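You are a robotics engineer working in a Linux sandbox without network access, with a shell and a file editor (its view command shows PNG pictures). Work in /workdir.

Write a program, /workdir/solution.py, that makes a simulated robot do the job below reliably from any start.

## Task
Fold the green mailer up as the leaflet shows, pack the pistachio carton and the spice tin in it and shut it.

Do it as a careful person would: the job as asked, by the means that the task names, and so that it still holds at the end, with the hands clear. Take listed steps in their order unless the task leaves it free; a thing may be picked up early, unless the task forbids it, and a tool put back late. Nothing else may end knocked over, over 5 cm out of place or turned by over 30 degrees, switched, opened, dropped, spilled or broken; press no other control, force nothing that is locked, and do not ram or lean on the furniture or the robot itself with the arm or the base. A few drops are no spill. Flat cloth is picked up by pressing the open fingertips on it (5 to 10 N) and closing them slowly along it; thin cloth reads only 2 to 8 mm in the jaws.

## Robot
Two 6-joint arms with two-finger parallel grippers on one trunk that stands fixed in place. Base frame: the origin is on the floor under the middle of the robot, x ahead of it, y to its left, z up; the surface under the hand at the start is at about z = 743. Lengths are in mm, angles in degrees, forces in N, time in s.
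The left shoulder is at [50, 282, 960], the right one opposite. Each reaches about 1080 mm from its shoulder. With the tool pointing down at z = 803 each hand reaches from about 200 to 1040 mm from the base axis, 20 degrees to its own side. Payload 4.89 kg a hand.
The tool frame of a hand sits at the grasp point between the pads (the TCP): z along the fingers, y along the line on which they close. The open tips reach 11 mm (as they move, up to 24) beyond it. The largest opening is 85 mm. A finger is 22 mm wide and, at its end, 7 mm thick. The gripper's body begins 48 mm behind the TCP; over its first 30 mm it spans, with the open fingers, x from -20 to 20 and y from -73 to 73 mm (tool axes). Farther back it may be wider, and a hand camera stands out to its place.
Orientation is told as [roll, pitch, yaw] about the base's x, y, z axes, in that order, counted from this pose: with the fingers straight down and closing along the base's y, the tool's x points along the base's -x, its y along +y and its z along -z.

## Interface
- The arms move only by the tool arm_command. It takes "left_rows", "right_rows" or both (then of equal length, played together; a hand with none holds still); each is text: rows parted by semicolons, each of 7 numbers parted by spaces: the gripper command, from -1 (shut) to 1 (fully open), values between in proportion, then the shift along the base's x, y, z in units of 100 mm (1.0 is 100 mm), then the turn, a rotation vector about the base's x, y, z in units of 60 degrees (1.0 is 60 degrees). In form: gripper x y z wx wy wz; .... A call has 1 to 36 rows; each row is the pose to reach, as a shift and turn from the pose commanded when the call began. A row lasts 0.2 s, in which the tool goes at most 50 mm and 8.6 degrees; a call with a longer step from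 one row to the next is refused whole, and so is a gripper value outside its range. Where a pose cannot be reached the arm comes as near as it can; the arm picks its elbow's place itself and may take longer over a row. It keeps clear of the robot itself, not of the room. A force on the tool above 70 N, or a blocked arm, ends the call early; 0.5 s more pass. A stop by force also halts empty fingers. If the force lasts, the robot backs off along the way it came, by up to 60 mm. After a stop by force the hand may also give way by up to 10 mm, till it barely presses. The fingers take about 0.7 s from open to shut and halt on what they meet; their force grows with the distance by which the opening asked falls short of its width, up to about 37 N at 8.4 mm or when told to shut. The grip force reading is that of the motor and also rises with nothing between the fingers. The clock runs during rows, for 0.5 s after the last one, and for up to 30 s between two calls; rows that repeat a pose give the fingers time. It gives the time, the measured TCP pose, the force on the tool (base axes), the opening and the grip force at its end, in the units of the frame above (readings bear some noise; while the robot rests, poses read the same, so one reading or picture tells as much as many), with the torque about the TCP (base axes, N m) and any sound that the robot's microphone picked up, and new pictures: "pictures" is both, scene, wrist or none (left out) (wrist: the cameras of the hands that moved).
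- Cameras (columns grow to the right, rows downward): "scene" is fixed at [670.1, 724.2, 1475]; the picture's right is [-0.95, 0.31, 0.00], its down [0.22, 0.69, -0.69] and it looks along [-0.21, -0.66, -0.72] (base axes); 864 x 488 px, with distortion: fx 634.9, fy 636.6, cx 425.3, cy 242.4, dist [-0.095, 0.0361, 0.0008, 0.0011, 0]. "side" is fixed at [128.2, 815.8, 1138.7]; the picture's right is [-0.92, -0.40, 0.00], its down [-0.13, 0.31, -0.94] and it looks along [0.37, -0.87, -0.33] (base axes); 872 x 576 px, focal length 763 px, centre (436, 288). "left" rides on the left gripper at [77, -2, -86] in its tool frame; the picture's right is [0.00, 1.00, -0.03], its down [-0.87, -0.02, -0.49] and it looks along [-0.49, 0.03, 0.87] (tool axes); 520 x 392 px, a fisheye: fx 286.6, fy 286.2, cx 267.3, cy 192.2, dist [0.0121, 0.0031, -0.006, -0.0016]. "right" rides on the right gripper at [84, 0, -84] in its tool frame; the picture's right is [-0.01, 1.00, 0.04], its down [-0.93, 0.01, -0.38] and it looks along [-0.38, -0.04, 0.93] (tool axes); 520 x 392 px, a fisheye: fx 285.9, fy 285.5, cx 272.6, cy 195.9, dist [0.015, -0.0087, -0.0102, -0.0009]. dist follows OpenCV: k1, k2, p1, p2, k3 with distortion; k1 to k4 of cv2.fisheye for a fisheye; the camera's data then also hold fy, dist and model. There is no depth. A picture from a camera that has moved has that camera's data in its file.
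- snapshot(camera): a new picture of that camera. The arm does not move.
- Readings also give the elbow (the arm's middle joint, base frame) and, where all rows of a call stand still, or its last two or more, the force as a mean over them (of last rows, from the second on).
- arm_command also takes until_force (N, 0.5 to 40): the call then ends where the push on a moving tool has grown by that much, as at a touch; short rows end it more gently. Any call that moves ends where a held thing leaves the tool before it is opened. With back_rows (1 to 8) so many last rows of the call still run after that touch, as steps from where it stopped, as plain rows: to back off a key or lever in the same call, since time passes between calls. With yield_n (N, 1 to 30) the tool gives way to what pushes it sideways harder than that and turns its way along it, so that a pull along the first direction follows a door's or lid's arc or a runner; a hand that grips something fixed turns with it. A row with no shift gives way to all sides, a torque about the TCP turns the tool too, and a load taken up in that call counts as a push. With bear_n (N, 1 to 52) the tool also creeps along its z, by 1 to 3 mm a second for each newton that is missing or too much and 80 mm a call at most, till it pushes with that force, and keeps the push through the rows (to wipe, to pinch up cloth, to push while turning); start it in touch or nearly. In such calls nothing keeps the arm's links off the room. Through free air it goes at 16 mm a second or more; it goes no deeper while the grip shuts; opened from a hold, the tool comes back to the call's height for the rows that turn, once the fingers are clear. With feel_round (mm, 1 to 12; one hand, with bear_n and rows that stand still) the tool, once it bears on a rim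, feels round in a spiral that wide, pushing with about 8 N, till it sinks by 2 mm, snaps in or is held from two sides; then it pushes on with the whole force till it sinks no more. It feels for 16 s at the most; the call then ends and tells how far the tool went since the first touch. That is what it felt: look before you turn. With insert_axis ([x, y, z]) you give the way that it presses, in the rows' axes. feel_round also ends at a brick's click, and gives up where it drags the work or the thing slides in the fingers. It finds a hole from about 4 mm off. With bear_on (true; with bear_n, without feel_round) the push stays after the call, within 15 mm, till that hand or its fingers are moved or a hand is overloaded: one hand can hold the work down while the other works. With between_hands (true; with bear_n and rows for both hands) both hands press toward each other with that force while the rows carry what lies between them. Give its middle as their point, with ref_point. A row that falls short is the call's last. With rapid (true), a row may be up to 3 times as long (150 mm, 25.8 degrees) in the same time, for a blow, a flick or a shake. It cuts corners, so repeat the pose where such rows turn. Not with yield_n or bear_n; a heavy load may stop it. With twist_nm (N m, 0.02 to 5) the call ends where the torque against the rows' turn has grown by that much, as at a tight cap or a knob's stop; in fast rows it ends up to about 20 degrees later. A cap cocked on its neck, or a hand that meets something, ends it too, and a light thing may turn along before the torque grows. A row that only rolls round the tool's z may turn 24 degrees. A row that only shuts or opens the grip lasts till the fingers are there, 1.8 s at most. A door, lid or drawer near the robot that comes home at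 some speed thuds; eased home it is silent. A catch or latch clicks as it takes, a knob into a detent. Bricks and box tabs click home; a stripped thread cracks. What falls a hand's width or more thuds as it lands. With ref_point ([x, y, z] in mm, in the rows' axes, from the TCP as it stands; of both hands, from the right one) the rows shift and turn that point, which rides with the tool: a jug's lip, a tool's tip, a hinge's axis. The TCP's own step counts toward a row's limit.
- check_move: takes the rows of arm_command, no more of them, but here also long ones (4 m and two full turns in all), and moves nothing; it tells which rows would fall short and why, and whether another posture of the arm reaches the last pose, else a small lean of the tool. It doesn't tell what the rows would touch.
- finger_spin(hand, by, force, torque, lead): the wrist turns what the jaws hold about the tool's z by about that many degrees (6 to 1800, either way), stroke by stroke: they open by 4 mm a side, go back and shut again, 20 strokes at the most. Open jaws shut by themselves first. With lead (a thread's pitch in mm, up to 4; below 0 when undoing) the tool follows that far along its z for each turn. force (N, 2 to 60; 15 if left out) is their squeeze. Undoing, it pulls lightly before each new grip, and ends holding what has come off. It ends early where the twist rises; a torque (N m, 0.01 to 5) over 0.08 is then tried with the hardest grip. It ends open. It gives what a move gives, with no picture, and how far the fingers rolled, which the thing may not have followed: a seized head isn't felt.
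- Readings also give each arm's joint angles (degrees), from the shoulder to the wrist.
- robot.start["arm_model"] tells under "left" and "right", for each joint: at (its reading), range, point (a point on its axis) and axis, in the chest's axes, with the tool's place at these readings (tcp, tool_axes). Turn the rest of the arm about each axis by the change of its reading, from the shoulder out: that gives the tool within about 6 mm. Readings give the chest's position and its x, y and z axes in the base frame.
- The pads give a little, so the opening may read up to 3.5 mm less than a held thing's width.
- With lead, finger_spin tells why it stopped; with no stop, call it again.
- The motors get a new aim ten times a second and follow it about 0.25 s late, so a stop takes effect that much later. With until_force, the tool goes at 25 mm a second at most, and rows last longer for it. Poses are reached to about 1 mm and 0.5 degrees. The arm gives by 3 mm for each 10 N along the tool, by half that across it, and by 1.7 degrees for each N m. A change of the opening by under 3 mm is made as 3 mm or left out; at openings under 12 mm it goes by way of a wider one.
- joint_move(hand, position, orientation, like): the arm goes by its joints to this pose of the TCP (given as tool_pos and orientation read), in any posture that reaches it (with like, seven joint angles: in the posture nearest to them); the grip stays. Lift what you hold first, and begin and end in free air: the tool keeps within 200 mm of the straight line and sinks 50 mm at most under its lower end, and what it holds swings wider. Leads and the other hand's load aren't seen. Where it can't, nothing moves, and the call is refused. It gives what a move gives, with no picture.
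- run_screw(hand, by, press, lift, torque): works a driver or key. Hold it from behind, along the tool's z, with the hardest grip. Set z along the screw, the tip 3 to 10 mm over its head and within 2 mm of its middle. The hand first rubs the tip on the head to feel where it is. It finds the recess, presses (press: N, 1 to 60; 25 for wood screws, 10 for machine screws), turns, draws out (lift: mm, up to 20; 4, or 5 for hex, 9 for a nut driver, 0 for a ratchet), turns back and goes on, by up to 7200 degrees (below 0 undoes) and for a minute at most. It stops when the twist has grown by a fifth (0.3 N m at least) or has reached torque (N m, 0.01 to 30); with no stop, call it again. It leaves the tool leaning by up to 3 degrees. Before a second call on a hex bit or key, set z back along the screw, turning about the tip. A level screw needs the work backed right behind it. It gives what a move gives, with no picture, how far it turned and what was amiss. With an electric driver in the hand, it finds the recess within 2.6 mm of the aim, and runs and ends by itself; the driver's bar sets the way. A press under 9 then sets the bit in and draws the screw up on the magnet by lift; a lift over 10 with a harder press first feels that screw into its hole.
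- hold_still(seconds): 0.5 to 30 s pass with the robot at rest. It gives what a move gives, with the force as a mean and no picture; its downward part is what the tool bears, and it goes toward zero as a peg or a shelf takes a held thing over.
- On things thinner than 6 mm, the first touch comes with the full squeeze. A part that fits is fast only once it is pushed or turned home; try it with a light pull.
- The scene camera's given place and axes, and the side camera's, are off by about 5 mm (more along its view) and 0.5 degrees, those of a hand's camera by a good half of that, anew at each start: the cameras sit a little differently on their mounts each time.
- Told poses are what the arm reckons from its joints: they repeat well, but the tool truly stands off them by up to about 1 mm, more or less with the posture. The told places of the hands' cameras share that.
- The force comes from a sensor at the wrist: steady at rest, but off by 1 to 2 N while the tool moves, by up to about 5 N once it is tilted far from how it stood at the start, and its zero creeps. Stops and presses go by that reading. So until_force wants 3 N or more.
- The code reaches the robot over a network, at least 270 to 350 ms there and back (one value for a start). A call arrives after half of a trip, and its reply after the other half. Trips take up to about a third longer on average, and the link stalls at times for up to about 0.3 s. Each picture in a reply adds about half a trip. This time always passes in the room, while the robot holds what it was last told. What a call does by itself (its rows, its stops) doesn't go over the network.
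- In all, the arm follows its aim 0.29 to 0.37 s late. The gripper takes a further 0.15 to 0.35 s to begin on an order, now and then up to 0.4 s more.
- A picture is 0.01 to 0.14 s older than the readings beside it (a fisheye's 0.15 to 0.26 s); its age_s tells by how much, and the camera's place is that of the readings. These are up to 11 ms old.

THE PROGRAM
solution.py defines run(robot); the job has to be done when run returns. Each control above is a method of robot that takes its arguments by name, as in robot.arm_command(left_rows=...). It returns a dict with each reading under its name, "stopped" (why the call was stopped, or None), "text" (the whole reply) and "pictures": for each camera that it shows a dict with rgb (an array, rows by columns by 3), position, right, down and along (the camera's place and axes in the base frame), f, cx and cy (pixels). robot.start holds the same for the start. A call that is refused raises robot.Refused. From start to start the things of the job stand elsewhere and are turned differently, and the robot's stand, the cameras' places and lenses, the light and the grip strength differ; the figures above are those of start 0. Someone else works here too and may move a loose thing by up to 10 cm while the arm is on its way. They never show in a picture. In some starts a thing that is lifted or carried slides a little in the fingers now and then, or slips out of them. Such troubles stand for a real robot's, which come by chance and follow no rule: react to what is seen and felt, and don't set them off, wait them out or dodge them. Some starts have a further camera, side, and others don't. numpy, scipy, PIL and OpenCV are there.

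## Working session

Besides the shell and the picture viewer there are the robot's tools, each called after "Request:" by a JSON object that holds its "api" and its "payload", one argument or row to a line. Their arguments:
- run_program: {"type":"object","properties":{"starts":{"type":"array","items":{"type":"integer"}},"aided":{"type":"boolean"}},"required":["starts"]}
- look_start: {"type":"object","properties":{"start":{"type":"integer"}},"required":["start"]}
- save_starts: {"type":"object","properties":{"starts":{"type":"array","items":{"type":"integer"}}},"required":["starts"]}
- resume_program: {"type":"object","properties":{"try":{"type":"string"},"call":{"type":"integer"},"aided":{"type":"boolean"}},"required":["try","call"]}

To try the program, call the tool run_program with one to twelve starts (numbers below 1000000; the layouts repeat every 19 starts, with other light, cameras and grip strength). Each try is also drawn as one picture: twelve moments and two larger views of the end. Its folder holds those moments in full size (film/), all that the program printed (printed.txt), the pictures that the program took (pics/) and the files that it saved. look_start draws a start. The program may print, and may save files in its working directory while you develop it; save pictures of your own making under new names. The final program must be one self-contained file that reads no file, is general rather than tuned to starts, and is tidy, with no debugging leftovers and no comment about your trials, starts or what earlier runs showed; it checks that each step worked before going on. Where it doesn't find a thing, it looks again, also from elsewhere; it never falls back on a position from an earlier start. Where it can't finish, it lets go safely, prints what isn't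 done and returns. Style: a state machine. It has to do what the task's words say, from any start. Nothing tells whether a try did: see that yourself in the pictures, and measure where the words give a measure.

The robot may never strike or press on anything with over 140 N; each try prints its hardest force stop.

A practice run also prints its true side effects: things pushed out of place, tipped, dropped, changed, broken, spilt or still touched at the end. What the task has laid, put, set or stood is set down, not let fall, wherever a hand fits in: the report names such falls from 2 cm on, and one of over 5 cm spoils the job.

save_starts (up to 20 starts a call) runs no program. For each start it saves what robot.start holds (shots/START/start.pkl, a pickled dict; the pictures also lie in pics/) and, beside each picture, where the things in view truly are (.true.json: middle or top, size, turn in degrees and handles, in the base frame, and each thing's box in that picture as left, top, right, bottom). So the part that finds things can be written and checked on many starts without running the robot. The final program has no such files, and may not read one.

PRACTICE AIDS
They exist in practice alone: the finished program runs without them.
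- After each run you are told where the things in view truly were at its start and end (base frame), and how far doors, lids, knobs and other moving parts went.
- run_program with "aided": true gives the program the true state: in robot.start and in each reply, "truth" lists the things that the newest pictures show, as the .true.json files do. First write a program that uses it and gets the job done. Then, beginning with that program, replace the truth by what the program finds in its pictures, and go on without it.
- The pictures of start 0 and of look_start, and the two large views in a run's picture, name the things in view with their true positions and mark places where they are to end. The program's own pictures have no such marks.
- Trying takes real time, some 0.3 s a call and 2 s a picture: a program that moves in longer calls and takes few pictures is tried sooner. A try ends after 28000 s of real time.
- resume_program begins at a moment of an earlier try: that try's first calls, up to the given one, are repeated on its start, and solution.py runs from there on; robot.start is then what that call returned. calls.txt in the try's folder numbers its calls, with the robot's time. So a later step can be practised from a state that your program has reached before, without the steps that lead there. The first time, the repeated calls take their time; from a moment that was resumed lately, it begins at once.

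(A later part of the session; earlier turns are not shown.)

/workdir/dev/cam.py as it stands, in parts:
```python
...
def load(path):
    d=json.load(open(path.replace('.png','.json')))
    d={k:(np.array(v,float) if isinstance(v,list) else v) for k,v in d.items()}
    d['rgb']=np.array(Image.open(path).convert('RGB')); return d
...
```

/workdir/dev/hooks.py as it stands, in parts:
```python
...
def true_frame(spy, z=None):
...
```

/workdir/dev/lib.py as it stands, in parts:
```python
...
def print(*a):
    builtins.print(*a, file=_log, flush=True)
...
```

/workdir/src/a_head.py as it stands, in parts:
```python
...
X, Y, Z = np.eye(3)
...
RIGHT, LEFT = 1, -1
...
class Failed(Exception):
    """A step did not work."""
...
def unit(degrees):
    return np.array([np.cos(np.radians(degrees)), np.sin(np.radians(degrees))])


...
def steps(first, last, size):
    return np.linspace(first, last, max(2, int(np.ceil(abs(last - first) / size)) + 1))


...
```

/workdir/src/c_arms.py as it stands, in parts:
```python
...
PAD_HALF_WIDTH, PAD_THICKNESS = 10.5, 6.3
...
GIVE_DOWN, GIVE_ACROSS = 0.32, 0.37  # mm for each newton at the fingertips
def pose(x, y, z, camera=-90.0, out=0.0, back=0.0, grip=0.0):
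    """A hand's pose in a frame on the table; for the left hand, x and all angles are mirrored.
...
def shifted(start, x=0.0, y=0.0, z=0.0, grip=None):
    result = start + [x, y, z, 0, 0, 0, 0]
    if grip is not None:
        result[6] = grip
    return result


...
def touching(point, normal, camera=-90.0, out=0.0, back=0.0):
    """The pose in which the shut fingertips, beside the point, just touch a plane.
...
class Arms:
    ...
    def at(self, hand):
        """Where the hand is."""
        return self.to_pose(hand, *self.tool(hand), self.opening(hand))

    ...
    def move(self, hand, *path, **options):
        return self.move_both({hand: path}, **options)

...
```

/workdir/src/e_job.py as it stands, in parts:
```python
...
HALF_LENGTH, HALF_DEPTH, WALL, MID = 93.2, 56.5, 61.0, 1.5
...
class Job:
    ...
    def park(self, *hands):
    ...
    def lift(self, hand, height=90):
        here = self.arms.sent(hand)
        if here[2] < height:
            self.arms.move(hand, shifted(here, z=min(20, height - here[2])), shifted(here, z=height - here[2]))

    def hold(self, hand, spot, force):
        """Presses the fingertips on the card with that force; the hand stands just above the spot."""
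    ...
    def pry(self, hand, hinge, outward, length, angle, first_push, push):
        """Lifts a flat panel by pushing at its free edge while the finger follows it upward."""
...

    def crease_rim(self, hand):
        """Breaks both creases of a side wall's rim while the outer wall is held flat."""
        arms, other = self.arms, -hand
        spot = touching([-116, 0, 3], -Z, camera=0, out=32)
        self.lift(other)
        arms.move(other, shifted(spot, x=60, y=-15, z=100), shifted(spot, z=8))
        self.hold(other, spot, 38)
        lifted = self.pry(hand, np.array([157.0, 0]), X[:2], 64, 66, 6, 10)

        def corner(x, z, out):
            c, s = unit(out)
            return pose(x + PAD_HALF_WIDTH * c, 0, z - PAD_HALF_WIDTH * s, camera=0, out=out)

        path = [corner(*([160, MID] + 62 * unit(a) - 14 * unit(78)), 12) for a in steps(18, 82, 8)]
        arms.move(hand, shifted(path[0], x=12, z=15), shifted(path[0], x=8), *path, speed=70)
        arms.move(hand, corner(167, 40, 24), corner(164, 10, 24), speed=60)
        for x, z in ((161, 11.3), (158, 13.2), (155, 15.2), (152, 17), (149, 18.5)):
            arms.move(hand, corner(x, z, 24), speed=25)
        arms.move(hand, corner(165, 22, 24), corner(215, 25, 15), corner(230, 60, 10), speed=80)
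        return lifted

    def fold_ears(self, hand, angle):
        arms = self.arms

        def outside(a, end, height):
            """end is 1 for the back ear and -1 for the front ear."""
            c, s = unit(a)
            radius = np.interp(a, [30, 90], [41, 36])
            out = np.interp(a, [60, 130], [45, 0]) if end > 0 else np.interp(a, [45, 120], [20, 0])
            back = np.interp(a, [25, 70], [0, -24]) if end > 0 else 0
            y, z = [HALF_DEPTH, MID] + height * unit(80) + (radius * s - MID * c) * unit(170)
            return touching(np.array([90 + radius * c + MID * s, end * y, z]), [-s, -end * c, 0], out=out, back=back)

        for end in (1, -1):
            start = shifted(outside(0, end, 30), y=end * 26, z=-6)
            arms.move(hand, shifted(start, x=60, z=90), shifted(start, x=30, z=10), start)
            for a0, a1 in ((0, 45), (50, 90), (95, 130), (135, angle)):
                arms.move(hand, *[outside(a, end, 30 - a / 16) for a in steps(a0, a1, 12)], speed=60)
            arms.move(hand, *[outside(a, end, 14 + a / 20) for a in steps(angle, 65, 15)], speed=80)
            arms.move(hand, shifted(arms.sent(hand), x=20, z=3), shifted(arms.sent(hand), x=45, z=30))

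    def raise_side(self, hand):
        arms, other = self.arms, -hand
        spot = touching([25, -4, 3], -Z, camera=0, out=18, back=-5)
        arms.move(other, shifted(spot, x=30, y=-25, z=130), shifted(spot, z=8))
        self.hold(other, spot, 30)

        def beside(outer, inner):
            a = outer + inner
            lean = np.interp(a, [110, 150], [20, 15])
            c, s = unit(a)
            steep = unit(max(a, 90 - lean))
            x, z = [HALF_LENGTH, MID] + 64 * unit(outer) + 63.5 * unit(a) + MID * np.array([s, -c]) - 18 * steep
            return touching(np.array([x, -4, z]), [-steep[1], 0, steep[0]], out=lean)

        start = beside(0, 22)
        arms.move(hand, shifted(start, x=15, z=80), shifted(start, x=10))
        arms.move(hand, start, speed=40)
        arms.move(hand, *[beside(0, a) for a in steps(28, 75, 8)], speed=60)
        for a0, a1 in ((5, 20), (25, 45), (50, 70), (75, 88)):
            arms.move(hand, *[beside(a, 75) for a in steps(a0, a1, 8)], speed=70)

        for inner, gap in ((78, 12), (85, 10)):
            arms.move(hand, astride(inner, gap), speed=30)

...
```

```bash
cd /workdir; sed -n 110,120p runs/021_start1/calls.txt
python3 - <<'E'
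import re
s=open('src/e_job.py').read()
a=s.index('    def crease_rim'); b=s.index('    def fold_ears')
s=s[:a]+s[b:]
a=s.index('    def raise_side')
s=s[:a]+'''    def hold_floor(self, hand):
        spot = touching([25, -4, 3], -Z, camera=0, out=18, back=-5)
        self.arms.move(hand, shifted(spot, x=30, y=-25, z=130), shifted(spot, z=8))
        self.hold(hand, spot, 30)

    def raise_side(self, hand):
        """Bends the side panel up and over once; it springs back half way."""
        arms = self.arms
        self.pry(hand, np.array([157.0, -4]), X[:2], 64, 68, 6, 10)
        start = on_side(0, 22, 46, y=-4)
        arms.move(hand, shifted(start, x=12, z=15), shifted(start, x=8))
        arms.move(hand, start, *[on_side(0, a, 46, y=-4) for a in steps(28, 60, 8)], speed=60)
        arms.move(hand, *[on_side(a, 60, 46, y=-4) for a in steps(8, 90, 8)], speed=70)
        arms.move(hand, *[on_side(90, a, 46, y=-4) for a in steps(68, 102, 8)], speed=50)
        arms.move(hand, *[on_side(90 - a, 102 - 1.2 * a, 46, y=-4) for a in steps(8, 52, 8)], speed=90)

    def stand_side(self, hand):
        """Stands the outer wall up and ends with the fingertips flat on its top."""
        arms = self.arms
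        arms.move(hand, shifted(on_side(48, 55, 11), x=14), on_side(48, 55, 11), speed=60)
        arms.move(hand, *[on_side(a, 55 + (a - 48) / 3, 11) for a in steps(54, 90, 8)], speed=40)
        arms.move(hand, *[on_side(90, a, 11) for a in steps(76, 92, 8)], speed=30)

    def square_walls(self, hand):
        """Draws both walls upright by the top edges of the two ears on this hand's side."""
        arms = self.arms
        self.lift(hand, 85)
        arms.move(hand, pose(96, 0, 85, camera=0, grip=85), pose(96, 0, 68, camera=0, grip=85))
        arms.move(hand, *[pose(96, y, z, camera=0, back=back, grip=grip) for grip, y, z, back in (
            (85, 0, 61.5, 0), (70, 0, 58.8, 0), (54, 0, 55.6, -1), (38, 2, 52.5, -4), (28, 3, 50, -6))], speed=25)

    def press_rim(self, hand):
        arms = self.arms
        top = on_side(90, 92, 11)
        for z, out, x in ((-4, 0, 0), (-8, -4, 0), (-12, -8, -1), (-15, -8, -3), (-15, 0, -5)):
            arms.move(hand, top + [x, 0, z, 0, out, 0, 0], speed=20)

    def tuck_inner_wall(self, hand):
        """Swings the inner wall on the far side down till its tabs click into the floor."""
        arms = self.arms

        def against(a):
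            c, s = unit(a)
            x, z = [-86.4, 62.6] + 46 * np.array([c, -s]) + MID * np.array([s, c])
            return touching(np.array([x, -10, z]), [-s, 0, -c], out=52)

        self.lift(hand, 100)
        arms.move(hand, pose(70, -20, 130, -45, 25), shifted(against(10), x=40, z=50), against(10))
        for a in (30, 45, 60, 70, 80, 85, 88, 91, 94):
            arms.move(hand, against(a), speed=40)


def on_side(outer, bend, radius, y=-10):
    """The fingertips' inner corner on the outside of an inner wall, radius from its crease."""
    a = outer + bend
    lean = np.interp(a, [120, 165], [15, 0])
    c, s = unit(a)
    edge = [HALF_LENGTH, MID] + 61 * unit(outer) + 7 * unit(outer + 10) + 62 * unit(a) + MID * np.array([s, -c])
    x, z = edge - (62 - radius) * unit(max(a, 90 - lean)) + PAD_HALF_WIDTH * unit(-lean)
    return pose(x, y, z, camera=0, out=lean)


'''
open('src/e_job.py','w').write(s)
E
cat > dev/main.py <<'E'
def main(job, spy):
    def see():
        spy.snapshot(camera='side'); job.arms.frame = true_frame(spy, 749.5)
    see(); job.park(); see()
    job.hold_floor(RIGHT)
    job.raise_side(LEFT)
    job.stand_side(LEFT)
    job.square_walls(RIGHT)
    job.press_rim(LEFT)
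    job.tuck_inner_wall(RIGHT)
    spy.snapshot(camera='scene')
    job.park(RIGHT); job.lift(LEFT, 100); job.park(); see()
E
./mk
```

```text
110 235.8 s arm_command
111 238.0 s arm_command
112 241.6 s arm_command
113 243.1 s arm_command
114 246.8 s arm_command
115 248.2 s hold_still
116 248.4 s snapshot
117 253.5 s arm_command
118 255.0 s arm_command
119 256.8 s arm_command
120 257.9 s arm_command
```

Request:
{"api": "resume_program", "payload": {
  "try": "021_start1",
  "call": 114,
  "aided": true
}}

```text
start 1: the program ran to its end; ended at 349 s after 53 calls; force stops 0; side effects: none; picture: runs/024_start1/film.png
truly, at the start (base frame, mm): green mailer middle [484.0, 28.0, 751.0], turned -85.0 degrees; pistachio carton middle [472.0, 373.0, 759.0], turned 35.0 degrees; green mailer inside top [488.0, 28.0, 753.0], turned -85.0 degrees; spice tin middle [543.0, -266.0, 758.0], turned -43.0 degrees; green mailer right inner wall middle [499.0, -163.0, 751.0], turned to 0.0 degrees (shut 90.0, open 0.0); green mailer right wall top middle [496.0, -130.0, 751.0], turned to 0.0 degrees (shut 90.0, open 0.0); green mailer right outer wall middle [494.0, -96.0, 751.0], turned to -0.0 degrees (shut 90.0, open 0.0); green mailer right back ear middle [578.0, -80.0, 751.0], turned to 0.0 degrees (shut 90.0, open 0.0); green mailer left lid wing middle [648.0, 145.0, 751.0], turned to 0.0 degrees (shut 90.0, open 0.0); mailer leaflet middle [883.0, 101.0, 882.0], turned -78.0 degrees; green mailer right front ear middle [408.0, -94.0, 751.0], turned to -0.0 degrees (shut 90.0, open 0.0); green mailer left back ear middle [560.0, 149.0, 751.0], turned to 0.0 degrees (shut 90.0, open 0.0); green mailer right lid wing middle [665.0, -63.0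, 751.0], turned to 0.0 degrees (shut 90.0, open 0.0); green mailer left inner wall middle [469.0, 218.0, 751.0], turned to 0.0 degrees (shut 90.0, open 0.0); green mailer back wall middle [571.0, 35.0, 751.0], turned to -0.0 degrees (shut 90.0, open 0.0); green mailer left wall top middle [471.0, 185.0, 751.0], turned to 0.0 degrees (shut 90.0, open 0.0)
truly, at the end (base frame, mm): green mailer middle [495.0, 37.0, 751.0], turned -86.0 degrees; pistachio carton middle [472.0, 373.0, 759.0], turned 35.0 degrees; green mailer inside top [499.0, 37.0, 753.0], turned -86.0 degrees; spice tin middle [543.0, -266.0, 758.0], turned -43.0 degrees; green mailer left wall top middle [487.0, 167.0, 803.0], turned to 53.9 degrees (shut 90.0, open 0.0); green mailer left inner wall middle [488.0, 139.0, 819.0], turned to 48.3 degrees (shut 90.0, open 0.0); green mailer left lid wing middle [578.0, 148.0, 863.0], turned to 0.1 degrees (shut 90.0, open 0.0); green mailer right lid wing middle [592.0, -61.0, 863.0], turned to 0.2 degrees (shut 90.0, open 0.0); green mailer right inner wall middle [508.0, -154.0, 751.0], turned to 0.1 degrees (shut 90.0, open 0.0); green mailer left front ear middle [449.0, 130.0, 785.0], turned to 75.8 degrees (shut 90.0, open 0.0); green mailer left outer wall middle [488.0, 149.0, 775.0], turned to 51.8 degrees (shut 90.0, open 0.0); green mailer right front ear middle [462.0, -60.0, 786.0], turned to 78.5 degrees (shut 90.0, open 0.0); green mailer right wall top middle [506.0, -120.0, 751.0], turned to -0.1 degrees (shut 90.0, open 0.0); green mailer left back ear middle [532.0, 137.0, 787.0], turned to 74.3 degrees (shut 90.0, open 0.0); green mailer right back ear middle [545.0, -55.0, 787.0], turned to 78.1 degrees (shut 90.0, open 0.0);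 green mailer right outer wall middle [504.0, -87.0, 751.0], turned to 0.0 degrees (shut 90.0, open 0.0)
truly, parts that move: green mailer right inner wall turns from 90 (shut) to 0 (open) degrees: 0 at the start, 0 to 0.1 on the way, 0.1 at the end; green mailer right wall top turns from 90 (shut) to 0 (open) degrees: 0 at the start, -0.1 to 0 on the way, -0.1 at the end; green mailer right outer wall turns from 90 (shut) to 0 (open) degrees: -0 at the start, -0 to -0 on the way, 0 at the end; green mailer right back ear turns from 90 (shut) to 0 (open) degrees: 0 at the start, 0 to 78.8 on the way, 78.1 at the end; green mailer left lid wing turns from 90 (shut) to 0 (open) degrees: 0 at the start, 0 to 0.1 on the way, 0.1 at the end; green mailer right front ear turns from 90 (shut) to 0 (open) degrees: -0 at the start, -0 to 79.3 on the way, 78.5 at the end; green mailer left back ear turns from 90 (shut) to 0 (open) degrees: 0 at the start, 0 to 94 on the way, 74.3 at the end; green mailer right lid wing turns from 90 (shut) to 0 (open) degrees: 0 at the start, 0 to 0.2 on the way, 0.2 at the end
```

```bash
cd /workdir; python3 dev/show.py -1 | cut -c1-200
```

```text
2 park L(-230,-40,200 g0 F0,0,0 ) R(230,-39,199 g0 F0,0,0 ) eFL=75 eFR=79 eBL=74 eBR=79 F=76 B=71 Lid=7 M(0,0,0,0)
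21 raise_side L(-200,-4,38 g0 F-2,0,0 pad+/iL:-0 pad-/iL:-0) oL=6 tL=7 iL=44
22  L(-64,-4,94 g0 F-1,1,1 pad+/iL:1 pad-/iL:1) eFL=90 eBL=90 oL=90 tL=9 iL=49 F=72 B=67
23  L(-57,-3,63 g0 F-1,1,4 pad-/iL:-0 pad+/iL:-0) HANDS(18, 'conn', 'conn') tL=13 iL=95
24  L(-168,-3,87 g0 F1,1,0 ) eFL=76 eBL=74 oL=47 tL=2 iL=48
25 stand_side L(-147,-9,62 g0 F-1,0,0 pad+/iL:0 pad-/iL:0) oL=50
26  L(-94,-10,75 g0 F-3,1,1 pad-/iL:0 pad+/iL:1) eFL=94 eBL=94 oL=92 tL=4 iL=55 F=70 B=65
27  L(-92,-10,72 g0 F-1,-1,4 pad+/iL:0 pad-/iL:0) tL=6 iL=72
28 lift<square_walls R(23,-4,85 g0 F0,0,0 ) eFL=92 iL=75 M(-1,1,0,0)
30 square_walls R(96,4,52 g28 F0,-1,7 pad+/eFR:-1 plate+/eFR:-0 pad-/eBR:-3) eFL=90 eBL=90 tL=8 F=92 B=82 M(0,1,0,0)
31 press_rim L(-91,-9,70 g0 F-2,-1,9 pad-/tL:-0 pad+/tL:-0 pad-/iL:-0 pad+/iL:-0) tL=10 iL=80
32  L(-91,-9,70 g0 F0,-4,17 pad-/tL:-1 pad+/tL:-1 pad-/iL:-1 pad+/iL:-1) tL=12 iL=84
33  L(-89,-9,67 g0 F-1,-3,19 pad-/tL:-1 pad+/tL:-1 pad-/iL:-1 pad+/iL:-1) oL=88 tL=55 iL=65
34  L(-89,-9,64 g0 F-3,-5,22 pad-/oL:1 pad+/oL:1 pad-/tL:-1 pad+/tL:-1 pad-/iL:-1 pad+/iL:-1) tL=83 iL=42
35  L(-88,-9,64 g0 F-7,-3,24 pad-/oL:0 pad+/oL:0 pad-/tL:-1 pad+/tL:-1 pad-/iL:-1 pad+/iL:-1) tL=86 iL=37
36 lift<tuck_inner_wall R(97,3,101 g28 F0,0,0 ) tL=88 F=84
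37 tuck_inner_wall R(-40,-10,61 g0 F1,1,1 ) tL=90 B=84
39  R(-52,-11,33 g0 F1,1,0 pad-/iL:-1 pad+/iL:0) iL=42
40  R(-61,-10,24 g0 F1,1,1 pad+/iL:-1 pad-/iL:-0) iL=56
41  R(-66,-10,22 g0 F2,2,0 pad+/iL:-1 pad-/iL:0) iL=64
42  R(-72,-10,19 g0 F6,0,2 pad+/iL:-1 pad-/iL:0) HANDS(19, 'coupl+', 'knuck+') iL=72
43  R(-73,-11,19 g0 F12,0,5 pad+/iL:-3 pad-/iL:-1) HANDS(18, 'coupl+', 'knuck+')  M(-1,1,0,0)
44  R(-75,-10,19 g0 F15,1,5 pad+/iL:-2 pad-/iL:-0) HANDS(18, 'coupl+', 'knuck+')  M(-2,1,0,0)
45  R(-75,-10,19 g0 F18,0,7 pad+/iL:-2 pad-/iL:-0) HANDS(17, 'coupl+', 'knuck+')  M(-3,1,0,0)
46  R(-77,-10,20 g0 F20,0,8 pad+/iL:-2 pad-/iL:-0) HANDS(15, 'coupl+', 'knuck+')  M(-5,1,0,0)
48 park R(230,-41,201 g0 F0,-1,0 ) oL=90 iL=73
50 lift L(-87,-10,100 g0 F0,1,0 ) eFL=76 eBL=74 oL=52 tL=54 iL=48 F=76 B=70 M(-4,0,0,0)
51 park L(-231,-40,200 g0 F0,0,0 ) R(230,-39,199 g0 F0,-1,1 ) Lid=5
```

```bash
cd /workdir
python3 - <<'E'
s=open('src/e_job.py').read()
a=s.index('    def press_rim'); b=s.index('    def tuck_inner_wall')
s=s[:a]+'''    def crease_rim(self, hand):
        """Presses the top of the side wall half way over, then leans on its outer edge."""
        arms = self.arms
        top = on_side(90, 92, 9)
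        arms.move(hand, top + [0, 0, -4, 0, -8, 0, 0], speed=20)
        level = arms.at(hand)[2]
        for depth in np.arange(7, 20, 1.5):
            arms.move(hand, top + [-(depth - 7) / 3, 0, -depth, 0, -8, 0, 0], speed=20)
            if arms.at(hand)[2] < level - 2.4:
                break
        else:
            raise Failed("the rim of a side wall does not crease")
        arms.move(hand, *[on_rim(out, 12) for out in (0, 10, 20, 30)], on_rim(40, 20), speed=30)

    def press_rim(self, hand):
        arms = self.arms
        arms.move(hand, *[on_rim(out, 15) for out in (30, 20, 10)], speed=30)
        for force in (20, 30, 40):
            arms.move(hand, on_rim(0, force), speed=30)

'''+s[b:]
s=s.replace("(30, 45, 60, 70, 80, 85, 88, 91, 94)","(45, 60, 70, 80, 85, 88, 91, 94)").replace("[-86.4, 62.6] + 46","[-87, 66] + 48").replace(", 11)",", 9)")
s+='''def on_rim(out, force):
    """The fingertips rolled on the half-creased rim of a side wall to that lean."""
    x, z = np.array([86.5, 67]) - 1.5 * unit(-out)
    return pose(x - 0.11 * force * np.sin(np.radians(2 * out)), -10, z - GIVE_DOWN * force, camera=0, out=out)


'''
open('src/e_job.py','w').write(s)
E
cat > dev/main.py <<'E'
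def main(job, spy):
    def see():
        spy.snapshot(camera='side'); job.arms.frame = true_frame(spy, 749.5)
    see(); job.park(); see()
    job.hold_floor(RIGHT)
    job.raise_side(LEFT)
    job.stand_side(LEFT)
    job.square_walls(RIGHT)
    job.crease_rim(LEFT)
    job.tuck_inner_wall(RIGHT)
    job.press_rim(LEFT)
    job.park(RIGHT); job.lift(LEFT, 100); job.park(); see()
E
./mk
```

```text
(no output)
```

Request:
{"api": "resume_program", "payload": {
  "try": "021_start1",
  "call": 114,
  "aided": true
}}

```text
start 1: the program ran to its end; ended at 359 s after 57 calls; force stops 0; side effects: none; picture: runs/025_start1/film.png
truly, at the start (base frame, mm): green mailer middle [484.0, 28.0, 751.0], turned -85.0 degrees; pistachio carton middle [472.0, 373.0, 759.0], turned 35.0 degrees; green mailer inside top [488.0, 28.0, 753.0], turned -85.0 degrees; spice tin middle [543.0, -266.0, 758.0], turned -43.0 degrees; green mailer right inner wall middle [499.0, -163.0, 751.0], turned to 0.0 degrees (shut 90.0, open 0.0); green mailer right wall top middle [496.0, -130.0, 751.0], turned to 0.0 degrees (shut 90.0, open 0.0); green mailer right outer wall middle [494.0, -96.0, 751.0], turned to -0.0 degrees (shut 90.0, open 0.0); green mailer right back ear middle [578.0, -80.0, 751.0], turned to 0.0 degrees (shut 90.0, open 0.0); green mailer left lid wing middle [648.0, 145.0, 751.0], turned to 0.0 degrees (shut 90.0, open 0.0); mailer leaflet middle [883.0, 101.0, 882.0], turned -78.0 degrees; green mailer right front ear middle [408.0, -94.0, 751.0], turned to -0.0 degrees (shut 90.0, open 0.0); green mailer left back ear middle [560.0, 149.0, 751.0], turned to 0.0 degrees (shut 90.0, open 0.0); green mailer right lid wing middle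 [665.0, -63.0, 751.0], turned to 0.0 degrees (shut 90.0, open 0.0); green mailer left inner wall middle [469.0, 218.0, 751.0], turned to 0.0 degrees (shut 90.0, open 0.0); green mailer back wall middle [571.0, 35.0, 751.0], turned to -0.0 degrees (shut 90.0, open 0.0); green mailer left wall top middle [471.0, 185.0, 751.0], turned to 0.0 degrees (shut 90.0, open 0.0)
truly, at the end (base frame, mm): green mailer middle [495.0, 33.0, 751.0], turned -86.0 degrees; pistachio carton middle [472.0, 373.0, 759.0], turned 35.0 degrees; green mailer inside top [499.0, 33.0, 753.0], turned -86.0 degrees; spice tin middle [543.0, -266.0, 758.0], turned -43.0 degrees; green mailer left lid wing middle [553.0, 142.0, 867.0], turned to 0.1 degrees (shut 90.0, open 0.0); green mailer right lid wing middle [569.0, -66.0, 867.0], turned to 0.2 degrees (shut 90.0, open 0.0); green mailer left wall top middle [488.0, 123.0, 813.0], turned to 71.0 degrees (shut 90.0, open 0.0); green mailer right inner wall middle [510.0, -157.0, 751.0], turned to 0.1 degrees (shut 90.0, open 0.0); green mailer right front ear middle [472.0, -63.0, 780.0], turned to 79.3 degrees (shut 90.0, open 0.0); green mailer right wall top middle [508.0, -124.0, 751.0], turned to -0.1 degrees (shut 90.0, open 0.0); green mailer left outer wall middle [488.0, 126.0, 782.0], turned to 89.8 degrees (shut 90.0, open 0.0); green mailer left front ear middle [458.0, 121.0, 780.0], turned to 89.5 degrees (shut 90.0, open 0.0); green mailer left inner wall middle [489.0, 119.0, 784.0], turned to 108.0 degrees (shut 90.0, open 0.0); green mailer right back ear middle [539.0, -59.0, 783.0], turned to 78.4 degrees (shut 90.0, open 0.0); green mailer left back ear middle [524.0, 126.0, 783.0], turned to 89.5 degrees (shut 90.0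, open 0.0); green mailer right outer wall middle [505.0, -90.0, 751.0], turned to 0.0 degrees (shut 90.0, open 0.0)
truly, parts that move: green mailer right inner wall turns from 90 (shut) to 0 (open) degrees: 0 at the start, 0 to 0.1 on the way, 0.1 at the end; green mailer right wall top turns from 90 (shut) to 0 (open) degrees: 0 at the start, -0.1 to 0 on the way, -0.1 at the end; green mailer right outer wall turns from 90 (shut) to 0 (open) degrees: -0 at the start, -0 to -0 on the way, 0 at the end; green mailer right back ear turns from 90 (shut) to 0 (open) degrees: 0 at the start, 0 to 78.7 on the way, 78.4 at the end; green mailer left lid wing turns from 90 (shut) to 0 (open) degrees: 0 at the start, 0 to 0.1 on the way, 0.1 at the end; green mailer right front ear turns from 90 (shut) to 0 (open) degrees: -0 at the start, -0 to 79.7 on the way, 79.3 at the end; green mailer left back ear turns from 90 (shut) to 0 (open) degrees: 0 at the start, 0 to 94.8 on the way, 89.5 at the end; green mailer right lid wing turns from 90 (shut) to 0 (open) degrees: 0 at the start, 0 to 0.2 on the way, 0.2 at the end
```

```bash
cd /workdir; python3 dev/show.py -1 24:200 | cut -c1-200
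```

```text
24 raise_side L(-167,-3,87 g0 F0,1,0 ) eFL=76 eFR=79 eBL=74 eBR=78 oL=47 tL=2 iL=48 F=72 B=67 Lid=7 M(-1,0,0,0)
25 stand_side L(-147,-10,59 g0 F-1,1,0 pad+/iL:0 pad-/iL:0) oL=50
26  L(-96,-10,74 g0 F-3,-1,1 pad+/iL:0 pad-/iL:0) eFL=94 eBL=93 oL=92 tL=4 iL=54 F=70 B=65
27  L(-94,-10,73 g0 F-1,-1,3 pad+/iL:0 pad-/iL:0) eFL=96 tL=6 iL=67
28 lift<square_walls R(24,-4,85 g0 F0,0,0 ) eFL=94 iL=71 M(-1,1,0,0)
30 square_walls R(96,3,52 g28 F0,0,6 pad+/eFR:-2 plate+/eFR:-0 pad-/eBR:-3) eFL=90 eBL=90 tL=8 iL=73 F=92 B=82 Lid=6 M(0,1,0,0)
31 crease_rim L(-93,-9,71 g0 F-1,0,9 pad-/tL:-0 pad+/tL:-0 pad-/iL:-0 pad+/iL:-0) tL=10 iL=88
32  L(-92,-9,70 g0 F-1,-1,16 pad-/tL:-1 pad+/tL:-1 pad-/iL:-1 pad+/iL:-1) tL=12
34  L(-92,-9,70 g0 F-3,-3,21 pad-/tL:-1 pad+/tL:-1 pad-/iL:-1 pad+/iL:-1) tL=18 iL=84
35  L(-90,-9,68 g0 F0,-2,22 pad-/tL:-1 pad+/tL:-1 pad-/iL:-1 pad+/iL:-1) oL=90 tL=41 iL=73
36  L(-90,-9,65 g0 F-2,0,18 pad-/tL:-1 pad+/tL:-1 pad-/iL:-1 pad+/iL:-1) oL=87 tL=80 iL=46
37  L(-85,-9,70 g0 F-6,-3,22 pad-/oL:-1 pad+/oL:-1 pad-/tL:-1 pad+/tL:-1 pad-/iL:-0 pad+/iL:-0) oL=90 tL=56
40 tuck_inner_wall R(-51,-10,34 g0 F1,2,0 pad-/iL:-1 pad+/iL:0) tL=64 iL=69
41  R(-61,-11,26 g0 F2,1,0 pad+/iL:-1 pad-/iL:-0) iL=83
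42  R(-66,-10,23 g0 F2,2,1 pad+/iL:-1 pad-/iL:1) iL=91
43  R(-74,-10,20 g0 F3,1,1 pad+/iL:-1 pad-/iL:1) iL=101
44  R(-77,-10,19 g0 F2,1,1 pad+/iL:-1 plate+/iL:1) HANDS(18, 'foll+', 'pad+') iL=106
45  R(-79,-10,19 g0 F2,2,1 pad+/iL:-2 plate+/iL:0) HANDS(16, 'foll+', 'pad+') iL=109
46  R(-81,-10,19 g0 F2,1,-1 pad+/iL:-1 plate+/iL:-0) HANDS(14, 'foll+', 'pad+') iL=112
47  R(-83,-10,18 g0 F4,1,1 pad+/eFL:1 pad+/iL:-2 plate+/iL:-1) HANDS(12, 'foll+', 'pad+') tL=66 iL=114
48 press_rim L(-85,-9,67 g0 F-2,1,10 pad-/oL:1 pad+/oL:1 pad-/tL:-1 pad+/tL:-0 pad-/iL:-1 pad+/iL:-0) HANDS(8, 'coupl+', 'pad+') 
49  L(-85,-8,66 g0 F-3,1,12 pad-/tL:-1 pad+/tL:-1 pad-/iL:-1 pad+/iL:-1) HANDS(8, 'foll+', 'pad+') tL=68 iL=112
50  L(-85,-8,66 g0 F-3,0,20 pad-/tL:-1 pad+/tL:-1 pad-/iL:-1 pad+/iL:-1) HANDS(8, 'foll+', 'pad+') 
51  L(-85,-8,66 g0 F-4,-2,27 pad-/oL:1 pad-/tL:-1 pad+/tL:-1 pad-/iL:-1 pad+/iL:-1) HANDS(8, 'foll+', 'pad+') tL=70 iL=110
52 park R(230,-40,200 g0 F0,-1,1 ) tL=72 iL=107
54 lift L(-85,-10,100 g0 F0,1,0 )  M(0,0,0,0)
```

```bash
cd /workdir; python3 - <<'E'
import pickle
rec=pickle.load(open('runs/025_start1/rec.pkl','rb'))
print(rec[46]['rep'].keys())
for r in rec[42:54]:
    T=r['truth']
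    print(r['n'],{k:v for k,v in r['rep'].items() if 'sound' in k or 'heard' in k}, 'click' in r['rep']['text'], [(k[5:10],T[k]['now']) for k in ('left outer wall','left wall top','left inner wall','left front ear','left back ear','back wall','front wall') if k in T])
print(rec[50]['rep']['text'])
for o in rec[-1]['truth'].values(): print({k:v for k,v in o.items() if k in ('name','centre','handles','axis','pivot','now') or k not in ('box','moves','shut_open','size','yaw','tilt','foot_top_z')})
E
cat > dev/main.py <<'E'
def main(job, spy):
    def see():
        spy.snapshot(camera='side'); job.arms.frame = true_frame(spy, 749.5)
    see(); job.park(); see()
    job.arms.move(RIGHT, pose(60,-10,120,0,20,0,85), pose(-30,-5,75,0,10,0,85))
    spy.hold_still(seconds=0.5); spy.snapshot(camera='right')
    job.arms.move(RIGHT, pose(-50,0,30,0,20,0,0))
    spy.hold_still(seconds=0.5); spy.snapshot(camera='right')
E
./mk
```

```text
dict_keys(['stopped', 'text', 't', 'left_tool_pos', 'left_orientation', 'left_wrist_force', 'left_ft_torque', 'left_grip_width', 'left_gripper_force', 'left_joint angles', 'left_elbow', 'right_tool_pos', 'right_orientation', 'right_wrist_force', 'right_ft_torque', 'right_grip_width', 'right_gripper_force', 'right_joint angles', 'right_elbow', "right joints allow a turn about the tool's z of", 'chest position', 'chest axes'])
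43 {} False [('outer', 90.4), ('wall ', 65.4), ('inner', 101.2), ('front', 89.9), ('back ', 90.0), ('wall', 82.2), (' wall', 91.4)]
44 {} False [('outer', 90.3), ('wall ', 65.5), ('inner', 105.9), ('front', 89.9), ('back ', 89.9), ('wall', 82.2), (' wall', 91.4)]
45 {} False [('outer', 90.3), ('wall ', 65.6), ('inner', 108.6), ('front', 89.9), ('back ', 89.9), ('wall', 82.2), (' wall', 91.4)]
46 {} False [('outer', 90.3), ('wall ', 65.6), ('inner', 111.9), ('front', 89.8), ('back ', 89.9), ('wall', 82.2), (' wall', 91.4)]
47 {} False [('outer', 90.3), ('wall ', 65.7), ('inner', 114.2), ('front', 89.8), ('back ', 89.9), ('wall', 82.2), (' wall', 91.4)]
48 {} False [('outer', 90.2), ('wall ', 67.1), ('inner', 112.8), ('front', 89.7), ('back ', 89.7), ('wall', 82.3), (' wall', 91.4)]
49 {} False [('outer', 90.1), ('wall ', 68.2), ('inner', 111.7), ('front', 89.6), ('back ', 89.6), ('wall', 82.3), (' wall', 91.4)]
50 {} False [('outer', 90.0), ('wall ', 69.2), ('inner', 110.8), ('front', 89.6), ('back ', 89.6), ('wall', 82.4), (' wall', 91.4)]
51 {} False [('outer', 89.9), ('wall ', 70.1), ('inner', 109.9), ('front', 89.5), ('back ', 89.5), ('wall', 82.5), (' wall', 91.4)]
52 {} False [('outer', 89.7), ('wall ', 72.2), ('inner', 106.9), ('front', 89.5), ('back ', 89.5), ('wall', 82.6), (' wall', 91.4)]
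53 {} False [('outer', 89.7), ('wall ', 72.3), ('inner', 106.7), ('front', 89.5), ('back ', 89.5), ('wall', 82.6), (' wall', 91.4)]
54 {} False [('outer', 89.8), ('wall ', 71.0), ('inner', 108.0), ('front', 89.5), ('back ', 89.5), ('wall', 82.6), (' wall', 91.4)]
t: 345.8
left_tool_pos: [480.4, 117.0, 839.3]
left_orientation: [0.4, 0.2, -85.9]
left_wrist_force: [-1.9, 3.5, 27.3]
left_ft_torque: [0.01, 0.11, 0.0]
left_grip_width: 0.0
left_gripper_force: 28.1
left_joint angles: [21.0, 17.8, 0.0, 118.6, 136.7, 90.4, -64.9]
left_elbow: [179.0, 366.8, 1365.1]
right_tool_pos: [480.2, 96.4, 782.5]
right_orientation: [51.8, -0.2, 3.9]
right_wrist_force: [2.3, -3.8, 0.2]
right_ft_torque: [-0.02, 0.09, 0.09]
right_grip_width: 0.0
right_gripper_force: 30.2
right_joint angles: [22.8, 44.7, 0.0, 115.3, 182.3, 42.0, 28.8]
right_elbow: [332.9, -298.0, 1262.2]
left joints allow a turn about the tool's z of: [110.0, -240.0]
chest position: [-0.4, 0.1, 960.0]
chest axes: [[1.0, 0.0, 0.0005], [0.0, 1.0, 0.0001], [-0.0005, -0.0001, 1.0]]
{'name': 'green mailer', 'centre': [495.0, 33.0, 751.0]}
{'name': 'pistachio carton', 'centre': [472.0, 373.0, 759.0]}
{'name': 'green mailer inside', 'top': [499.0, 33.0, 753.0]}
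{'name': 'spice tin', 'centre': [543.0, -266.0, 758.0]}
{'name': 'green mailer left lid wing', 'centre': [553.0, 142.0, 867.0], 'handles': [[551.0, 164.0, 879.0]], 'axis': [0.03, 0.0, 1.0], 'pivot': [555.0, 120.0, 865.0], 'now': 0.1}
{'name': 'green mailer right lid wing', 'centre': [569.0, -66.0, 867.0], 'handles': [[571.0, -87.0, 879.0]], 'axis': [-0.03, 0.0, -1.0], 'pivot': [567.0, -43.0, 865.0], 'now': 0.2}
{'name': 'green mailer left wall top', 'centre': [488.0, 123.0, 813.0], 'axis': [1.0, 0.08, 0.0], 'pivot': [488.0, 126.0, 812.0], 'now': 71.0}
{'name': 'green mailer right inner wall', 'centre': [510.0, -157.0, 751.0], 'handles': [[512.0, -180.0, 751.0]], 'axis': [-1.0, -0.08, 0.0], 'pivot': [508.0, -127.0, 751.0], 'now': 0.1}
{'name': 'green mailer right front ear', 'centre': [472.0, -63.0, 780.0], 'handles': [[491.0, -66.0, 775.0]], 'axis': [0.02, 0.0, 1.0], 'pivot': [447.0, -61.0, 782.0], 'now': 79.3}
{'name': 'green mailer right wall top', 'centre': [508.0, -124.0, 751.0], 'axis': [-1.0, -0.08, 0.0], 'pivot': [507.0, -121.0, 751.0], 'now': -0.1}
{'name': 'green mailer left outer wall', 'centre': [488.0, 126.0, 782.0], 'axis': [1.0, 0.08, 0.0], 'pivot': [488.0, 126.0, 751.0], 'now': 89.8}
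{'name': 'green mailer left front ear', 'centre': [458.0, 121.0, 780.0], 'handles': [[477.0, 122.0, 775.0]], 'axis': [-0.02, 0.0, -1.0], 'pivot': [433.0, 119.0, 782.0], 'now': 89.5}
{'name': 'green mailer left inner wall', 'centre': [489.0, 119.0, 784.0], 'handles': [[489.0, 119.0, 762.0]], 'axis': [1.0, 0.08, 0.0], 'pivot': [489.0, 120.0, 814.0], 'now': 108.0}
{'name': 'green mailer right back ear', 'centre': [539.0, -59.0, 783.0], 'handles': [[519.0, -64.0, 782.0]], 'axis': [-0.13, -0.01, -0.99], 'pivot': [563.0, -52.0, 782.0], 'now': 78.4}
{'name': 'green mailer left back ear', 'centre': [524.0, 126.0, 783.0], 'handles': [[504.0, 124.0, 782.0]], 'axis': [0.13, 0.01, 0.99], 'pivot': [549.0, 127.0, 782.0], 'now': 89.5}
{'name': 'green mailer right outer wall', 'centre': [505.0, -90.0, 751.0], 'axis': [-1.0, -0.08, 0.0], 'pivot': [503.0, -60.0, 751.0], 'now': 0.0}
```

Request:
{"api": "resume_program", "payload": {
  "try": "025_start1",
  "call": 171,
  "aided": true
}}

```text
start 1: the program ran to its end; ended at 372 s after 10 calls; force stops 0; side effects: none; picture: runs/026_start1/film.png
truly, at the start (base frame, mm): green mailer middle [484.0, 28.0, 751.0], turned -85.0 degrees; pistachio carton middle [472.0, 373.0, 759.0], turned 35.0 degrees; green mailer inside top [488.0, 28.0, 753.0], turned -85.0 degrees; spice tin middle [543.0, -266.0, 758.0], turned -43.0 degrees; green mailer right inner wall middle [499.0, -163.0, 751.0], turned to 0.0 degrees (shut 90.0, open 0.0); green mailer right wall top middle [496.0, -130.0, 751.0], turned to 0.0 degrees (shut 90.0, open 0.0); green mailer right outer wall middle [494.0, -96.0, 751.0], turned to -0.0 degrees (shut 90.0, open 0.0); green mailer right back ear middle [578.0, -80.0, 751.0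], turned to 0.0 degrees (shut 90.0, open 0.0); green mailer left lid wing middle [648.0, 145.0, 751.0], turned to 0.0 degrees (shut 90.0, open 0.0); mailer leaflet middle [883.0, 101.0, 882.0], turned -78.0 degrees; green mailer right front ear middle [408.0, -94.0, 751.0], turned to -0.0 degrees (shut 90.0, open 0.0); green mailer left back ear middle [560.0, 149.0, 751.0], turned to 0.0 degrees (shut 90.0, open 0.0); green mailer right lid wing middle [665.0, -63.0, 751.0], turned to 0.0 degrees (shut 90.0, open 0.0); green mailer left inner wall middle [469.0, 218.0, 751.0], turned to 0.0 degrees (shut 90.0, open 0.0); green mailer back wall middle [571.0, 35.0, 751.0], turned to -0.0 degrees (shut 90.0, open 0.0); green mailer left wall top middle [471.0, 185.0, 751.0], turned to 0.0 degrees (shut 90.0, open 0.0)
truly, at the end (base frame, mm): green mailer middle [498.0, 34.0, 751.0], turned -85.0 degrees; pistachio carton middle [472.0, 373.0, 759.0], turned 35.0 degrees; green mailer inside top [502.0, 34.0, 753.0], turned -85.0 degrees; spice tin middle [543.0, -266.0, 758.0], turned -43.0 degrees; green mailer left inner wall middle [491.0, 120.0, 784.0], turned to 108.8 degrees (shut 90.0, open 0.0); green mailer left wall top middle [490.0, 124.0, 813.0], turned to 70.1 degrees (shut 90.0, open 0.0); green mailer left outer wall middle [490.0, 127.0, 782.0], turned to 89.8 degrees (shut 90.0, open 0.0); green mailer left front ear middle [460.0, 121.0, 780.0], turned to 89.5 degrees (shut 90.0, open 0.0); green mailer left back ear middle [526.0, 126.0, 783.0], turned to 89.5 degrees (shut 90.0, open 0.0); green mailer front wall middle [442.0, 29.0, 781.0], turned to 91.3 degrees (shut 90.0, open 0.0); green mailer back wall middle [558.0, 39.0, 782.0],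 turned to 82.6 degrees (shut 90.0, open 0.0); green mailer lid middle [564.0, 39.0, 867.0], turned to 5.5 degrees (shut 90.0, open 0.0); green mailer left lid wing middle [555.0, 143.0, 867.0], turned to 0.1 degrees (shut 90.0, open 0.0); green mailer right front ear middle [474.0, -63.0, 780.0], turned to 79.3 degrees (shut 90.0, open 0.0); green mailer right back ear middle [541.0, -58.0, 783.0], turned to 78.4 degrees (shut 90.0, open 0.0); green mailer tuck flap middle [566.0, 39.0, 948.0], turned to 1.4 degrees (shut 90.0, open 0.0)
truly, parts that move: green mailer right inner wall turns from 90 (shut) to 0 (open) degrees: 0 at the start, 0 to 0.1 on the way, 0.1 at the end; green mailer right wall top turns from 90 (shut) to 0 (open) degrees: 0 at the start, -0.1 to 0 on the way, -0.1 at the end; green mailer right outer wall turns from 90 (shut) to 0 (open) degrees: -0 at the start, -0 to -0 on the way, 0 at the end; green mailer right back ear turns from 90 (shut) to 0 (open) degrees: 0 at the start, 0 to 78.7 on the way, 78.4 at the end; green mailer left lid wing turns from 90 (shut) to 0 (open) degrees: 0 at the start, 0 to 0.1 on the way, 0.1 at the end; green mailer right front ear turns from 90 (shut) to 0 (open) degrees: -0 at the start, -0 to 79.7 on the way, 79.3 at the end; green mailer left back ear turns from 90 (shut) to 0 (open) degrees: 0 at the start, 0 to 94.8 on the way, 89.5 at the end; green mailer right lid wing turns from 90 (shut) to 0 (open) degrees: 0 at the start, 0 to 0.2 on the way, 0.2 at the end
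```

```bash
cd /workdir; ls runs/026_start1/pics; cat dev/mont.py; python3 -c "
from PIL import Image; import glob, numpy as np
f=sorted(glob.glob('runs/026_start1/pics/*right.png'))[-2:]
Image.fromarray(np.hstack([np.array(Image.open(x).convert('RGB').resize((780,588),Image.BICUBIC)) for x in f])).save('v/a.png')"
```

```text
214_side.json
214_side.png
215_side.json
215_side.png
218_side.json
218_side.png
221_right.json
221_right.png
224_right.json
224_right.png
import sys
from PIL import Image, ImageDraw
out, cols, scale = sys.argv[1], int(sys.argv[2]), float(sys.argv[3])
ims=[Image.open(f).convert('RGB') for f in sys.argv[4:]]
ims=[i.resize((int(i.width*scale),int(i.height*scale)),Image.LANCZOS) for i in ims]
w=max(i.width for i in ims); h=max(i.height for i in ims)
W=Image.new('RGB',(w*cols,h*((len(ims)+cols-1)//cols)))
for k,(i,f) in enumerate(zip(ims,sys.argv[4:])):
    ImageDraw.Draw(i).text((3,3),f.split('/')[-1],fill=(255,0,255))
    W.paste(i,((k%cols)*w,(k//cols)*h))
W.save(out)
```

View /workdir/v/a.png

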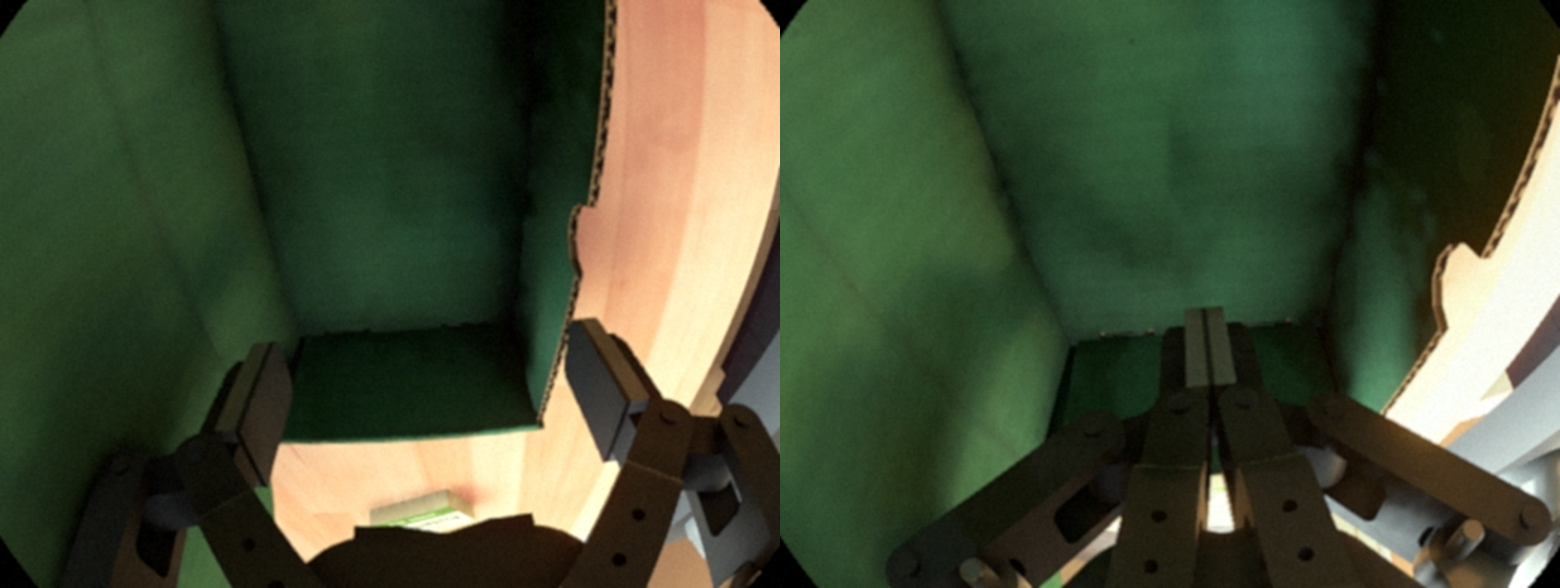

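```bash
cd /workdir; cat > dev/main.py <<'E'
def main(job, spy):
    def see():
        spy.snapshot(camera='side'); job.arms.frame = true_frame(spy, 749.5)
    see(); job.park(); see()
    job.hold_floor(RIGHT)
    job.raise_side(LEFT)
    job.stand_side(LEFT)
    job.lift(RIGHT, 100); job.arms.move(RIGHT, pose(70, -20, 130, -45, 25))
    job.crease_rim(LEFT)
    job.tuck_inner_wall(RIGHT)
    job.press_rim(LEFT)
    job.park(RIGHT); job.lift(LEFT, 100); job.park(); see()
E
./mk
```

```text
(no output)
```

Request:
{"api": "resume_program", "payload": {
  "try": "021_start1",
  "call": 114,
  "aided": true
}}

```text
start 1: the program ran to its end; ended at 351 s after 55 calls; force stops 7, the hardest at 81 N; side effects: none; picture: runs/027_start1/film.png
truly, at the start (base frame, mm): green mailer middle [484.0, 28.0, 751.0], turned -85.0 degrees; pistachio carton middle [472.0, 373.0, 759.0], turned 35.0 degrees; green mailer inside top [488.0, 28.0, 753.0], turned -85.0 degrees; spice tin middle [543.0, -266.0, 758.0], turned -43.0 degrees; green mailer right inner wall middle [499.0, -163.0, 751.0], turned to 0.0 degrees (shut 90.0, open 0.0); green mailer right wall top middle [496.0, -130.0, 751.0], turned to 0.0 degrees (shut 90.0, open 0.0); green mailer right outer wall middle [494.0, -96.0, 751.0], turned to -0.0 degrees (shut 90.0, open 0.0); green mailer right back ear middle [578.0, -80.0, 751.0], turned to 0.0 degrees (shut 90.0, open 0.0); green mailer left lid wing middle [648.0, 145.0, 751.0], turned to 0.0 degrees (shut 90.0, open 0.0); mailer leaflet middle [883.0, 101.0, 882.0], turned -78.0 degrees; green mailer right front ear middle [408.0, -94.0, 751.0], turned to -0.0 degrees (shut 90.0, open 0.0); green mailer left back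 ear middle [560.0, 149.0, 751.0], turned to 0.0 degrees (shut 90.0, open 0.0); green mailer right lid wing middle [665.0, -63.0, 751.0], turned to 0.0 degrees (shut 90.0, open 0.0); green mailer left inner wall middle [469.0, 218.0, 751.0], turned to 0.0 degrees (shut 90.0, open 0.0); green mailer back wall middle [571.0, 35.0, 751.0], turned to -0.0 degrees (shut 90.0, open 0.0); green mailer left wall top middle [471.0, 185.0, 751.0], turned to 0.0 degrees (shut 90.0, open 0.0)
truly, at the end (base frame, mm): green mailer middle [499.0, 52.0, 751.0], turned -85.0 degrees; pistachio carton middle [472.0, 373.0, 759.0], turned 35.0 degrees; green mailer inside top [503.0, 52.0, 753.0], turned -85.0 degrees; spice tin middle [543.0, -266.0, 758.0], turned -43.0 degrees; green mailer left inner wall middle [490.0, 157.0, 828.0], turned to 61.4 degrees (shut 90.0, open 0.0); green mailer left wall top middle [488.0, 179.0, 806.0], turned to 21.4 degrees (shut 90.0, open 0.0); green mailer left lid wing middle [589.0, 164.0, 859.0], turned to 0.1 degrees (shut 90.0, open 0.0); green mailer left front ear middle [445.0, 144.0, 788.0], turned to 75.5 degrees (shut 90.0, open 0.0); green mailer left outer wall middle [490.0, 162.0, 777.0], turned to 56.5 degrees (shut 90.0, open 0.0); green mailer right lid wing middle [606.0, -45.0, 859.0], turned to 0.2 degrees (shut 90.0, open 0.0); green mailer right inner wall middle [514.0, -139.0, 751.0], turned to 0.1 degrees (shut 90.0, open 0.0); green mailer left back ear middle [538.0, 152.0, 788.0], turned to 74.3 degrees (shut 90.0, open 0.0); green mailer right front ear middle [461.0, -46.0, 788.0], turned to 78.7 degrees (shut 90.0, open 0.0); green mailer right wall top middle [511.0, -106.0, 751.0], turned to -0.1 degrees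 (shut 90.0, open 0.0); green mailer right back ear middle [552.0, -39.0, 788.0], turned to 78.4 degrees (shut 90.0, open 0.0); green mailer right outer wall middle [509.0, -72.0, 751.0], turned to 0.0 degrees (shut 90.0, open 0.0)
truly, parts that move: green mailer right inner wall turns from 90 (shut) to 0 (open) degrees: 0 at the start, 0 to 0.1 on the way, 0.1 at the end; green mailer right wall top turns from 90 (shut) to 0 (open) degrees: 0 at the start, -0.1 to 0 on the way, -0.1 at the end; green mailer right outer wall turns from 90 (shut) to 0 (open) degrees: -0 at the start, -0 to 0.1 on the way, 0 at the end; green mailer right back ear turns from 90 (shut) to 0 (open) degrees: 0 at the start, 0 to 78.6 on the way, 78.4 at the end; green mailer left lid wing turns from 90 (shut) to 0 (open) degrees: 0 at the start, 0 to 0.1 on the way, 0.1 at the end; green mailer right front ear turns from 90 (shut) to 0 (open) degrees: -0 at the start, -0 to 78.7 on the way, 78.7 at the end; green mailer left back ear turns from 90 (shut) to 0 (open) degrees: 0 at the start, 0 to 111.1 on the way, 74.3 at the end; green mailer right lid wing turns from 90 (shut) to 0 (open) degrees: 0 at the start, 0 to 0.2 on the way, 0.2 at the end
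```

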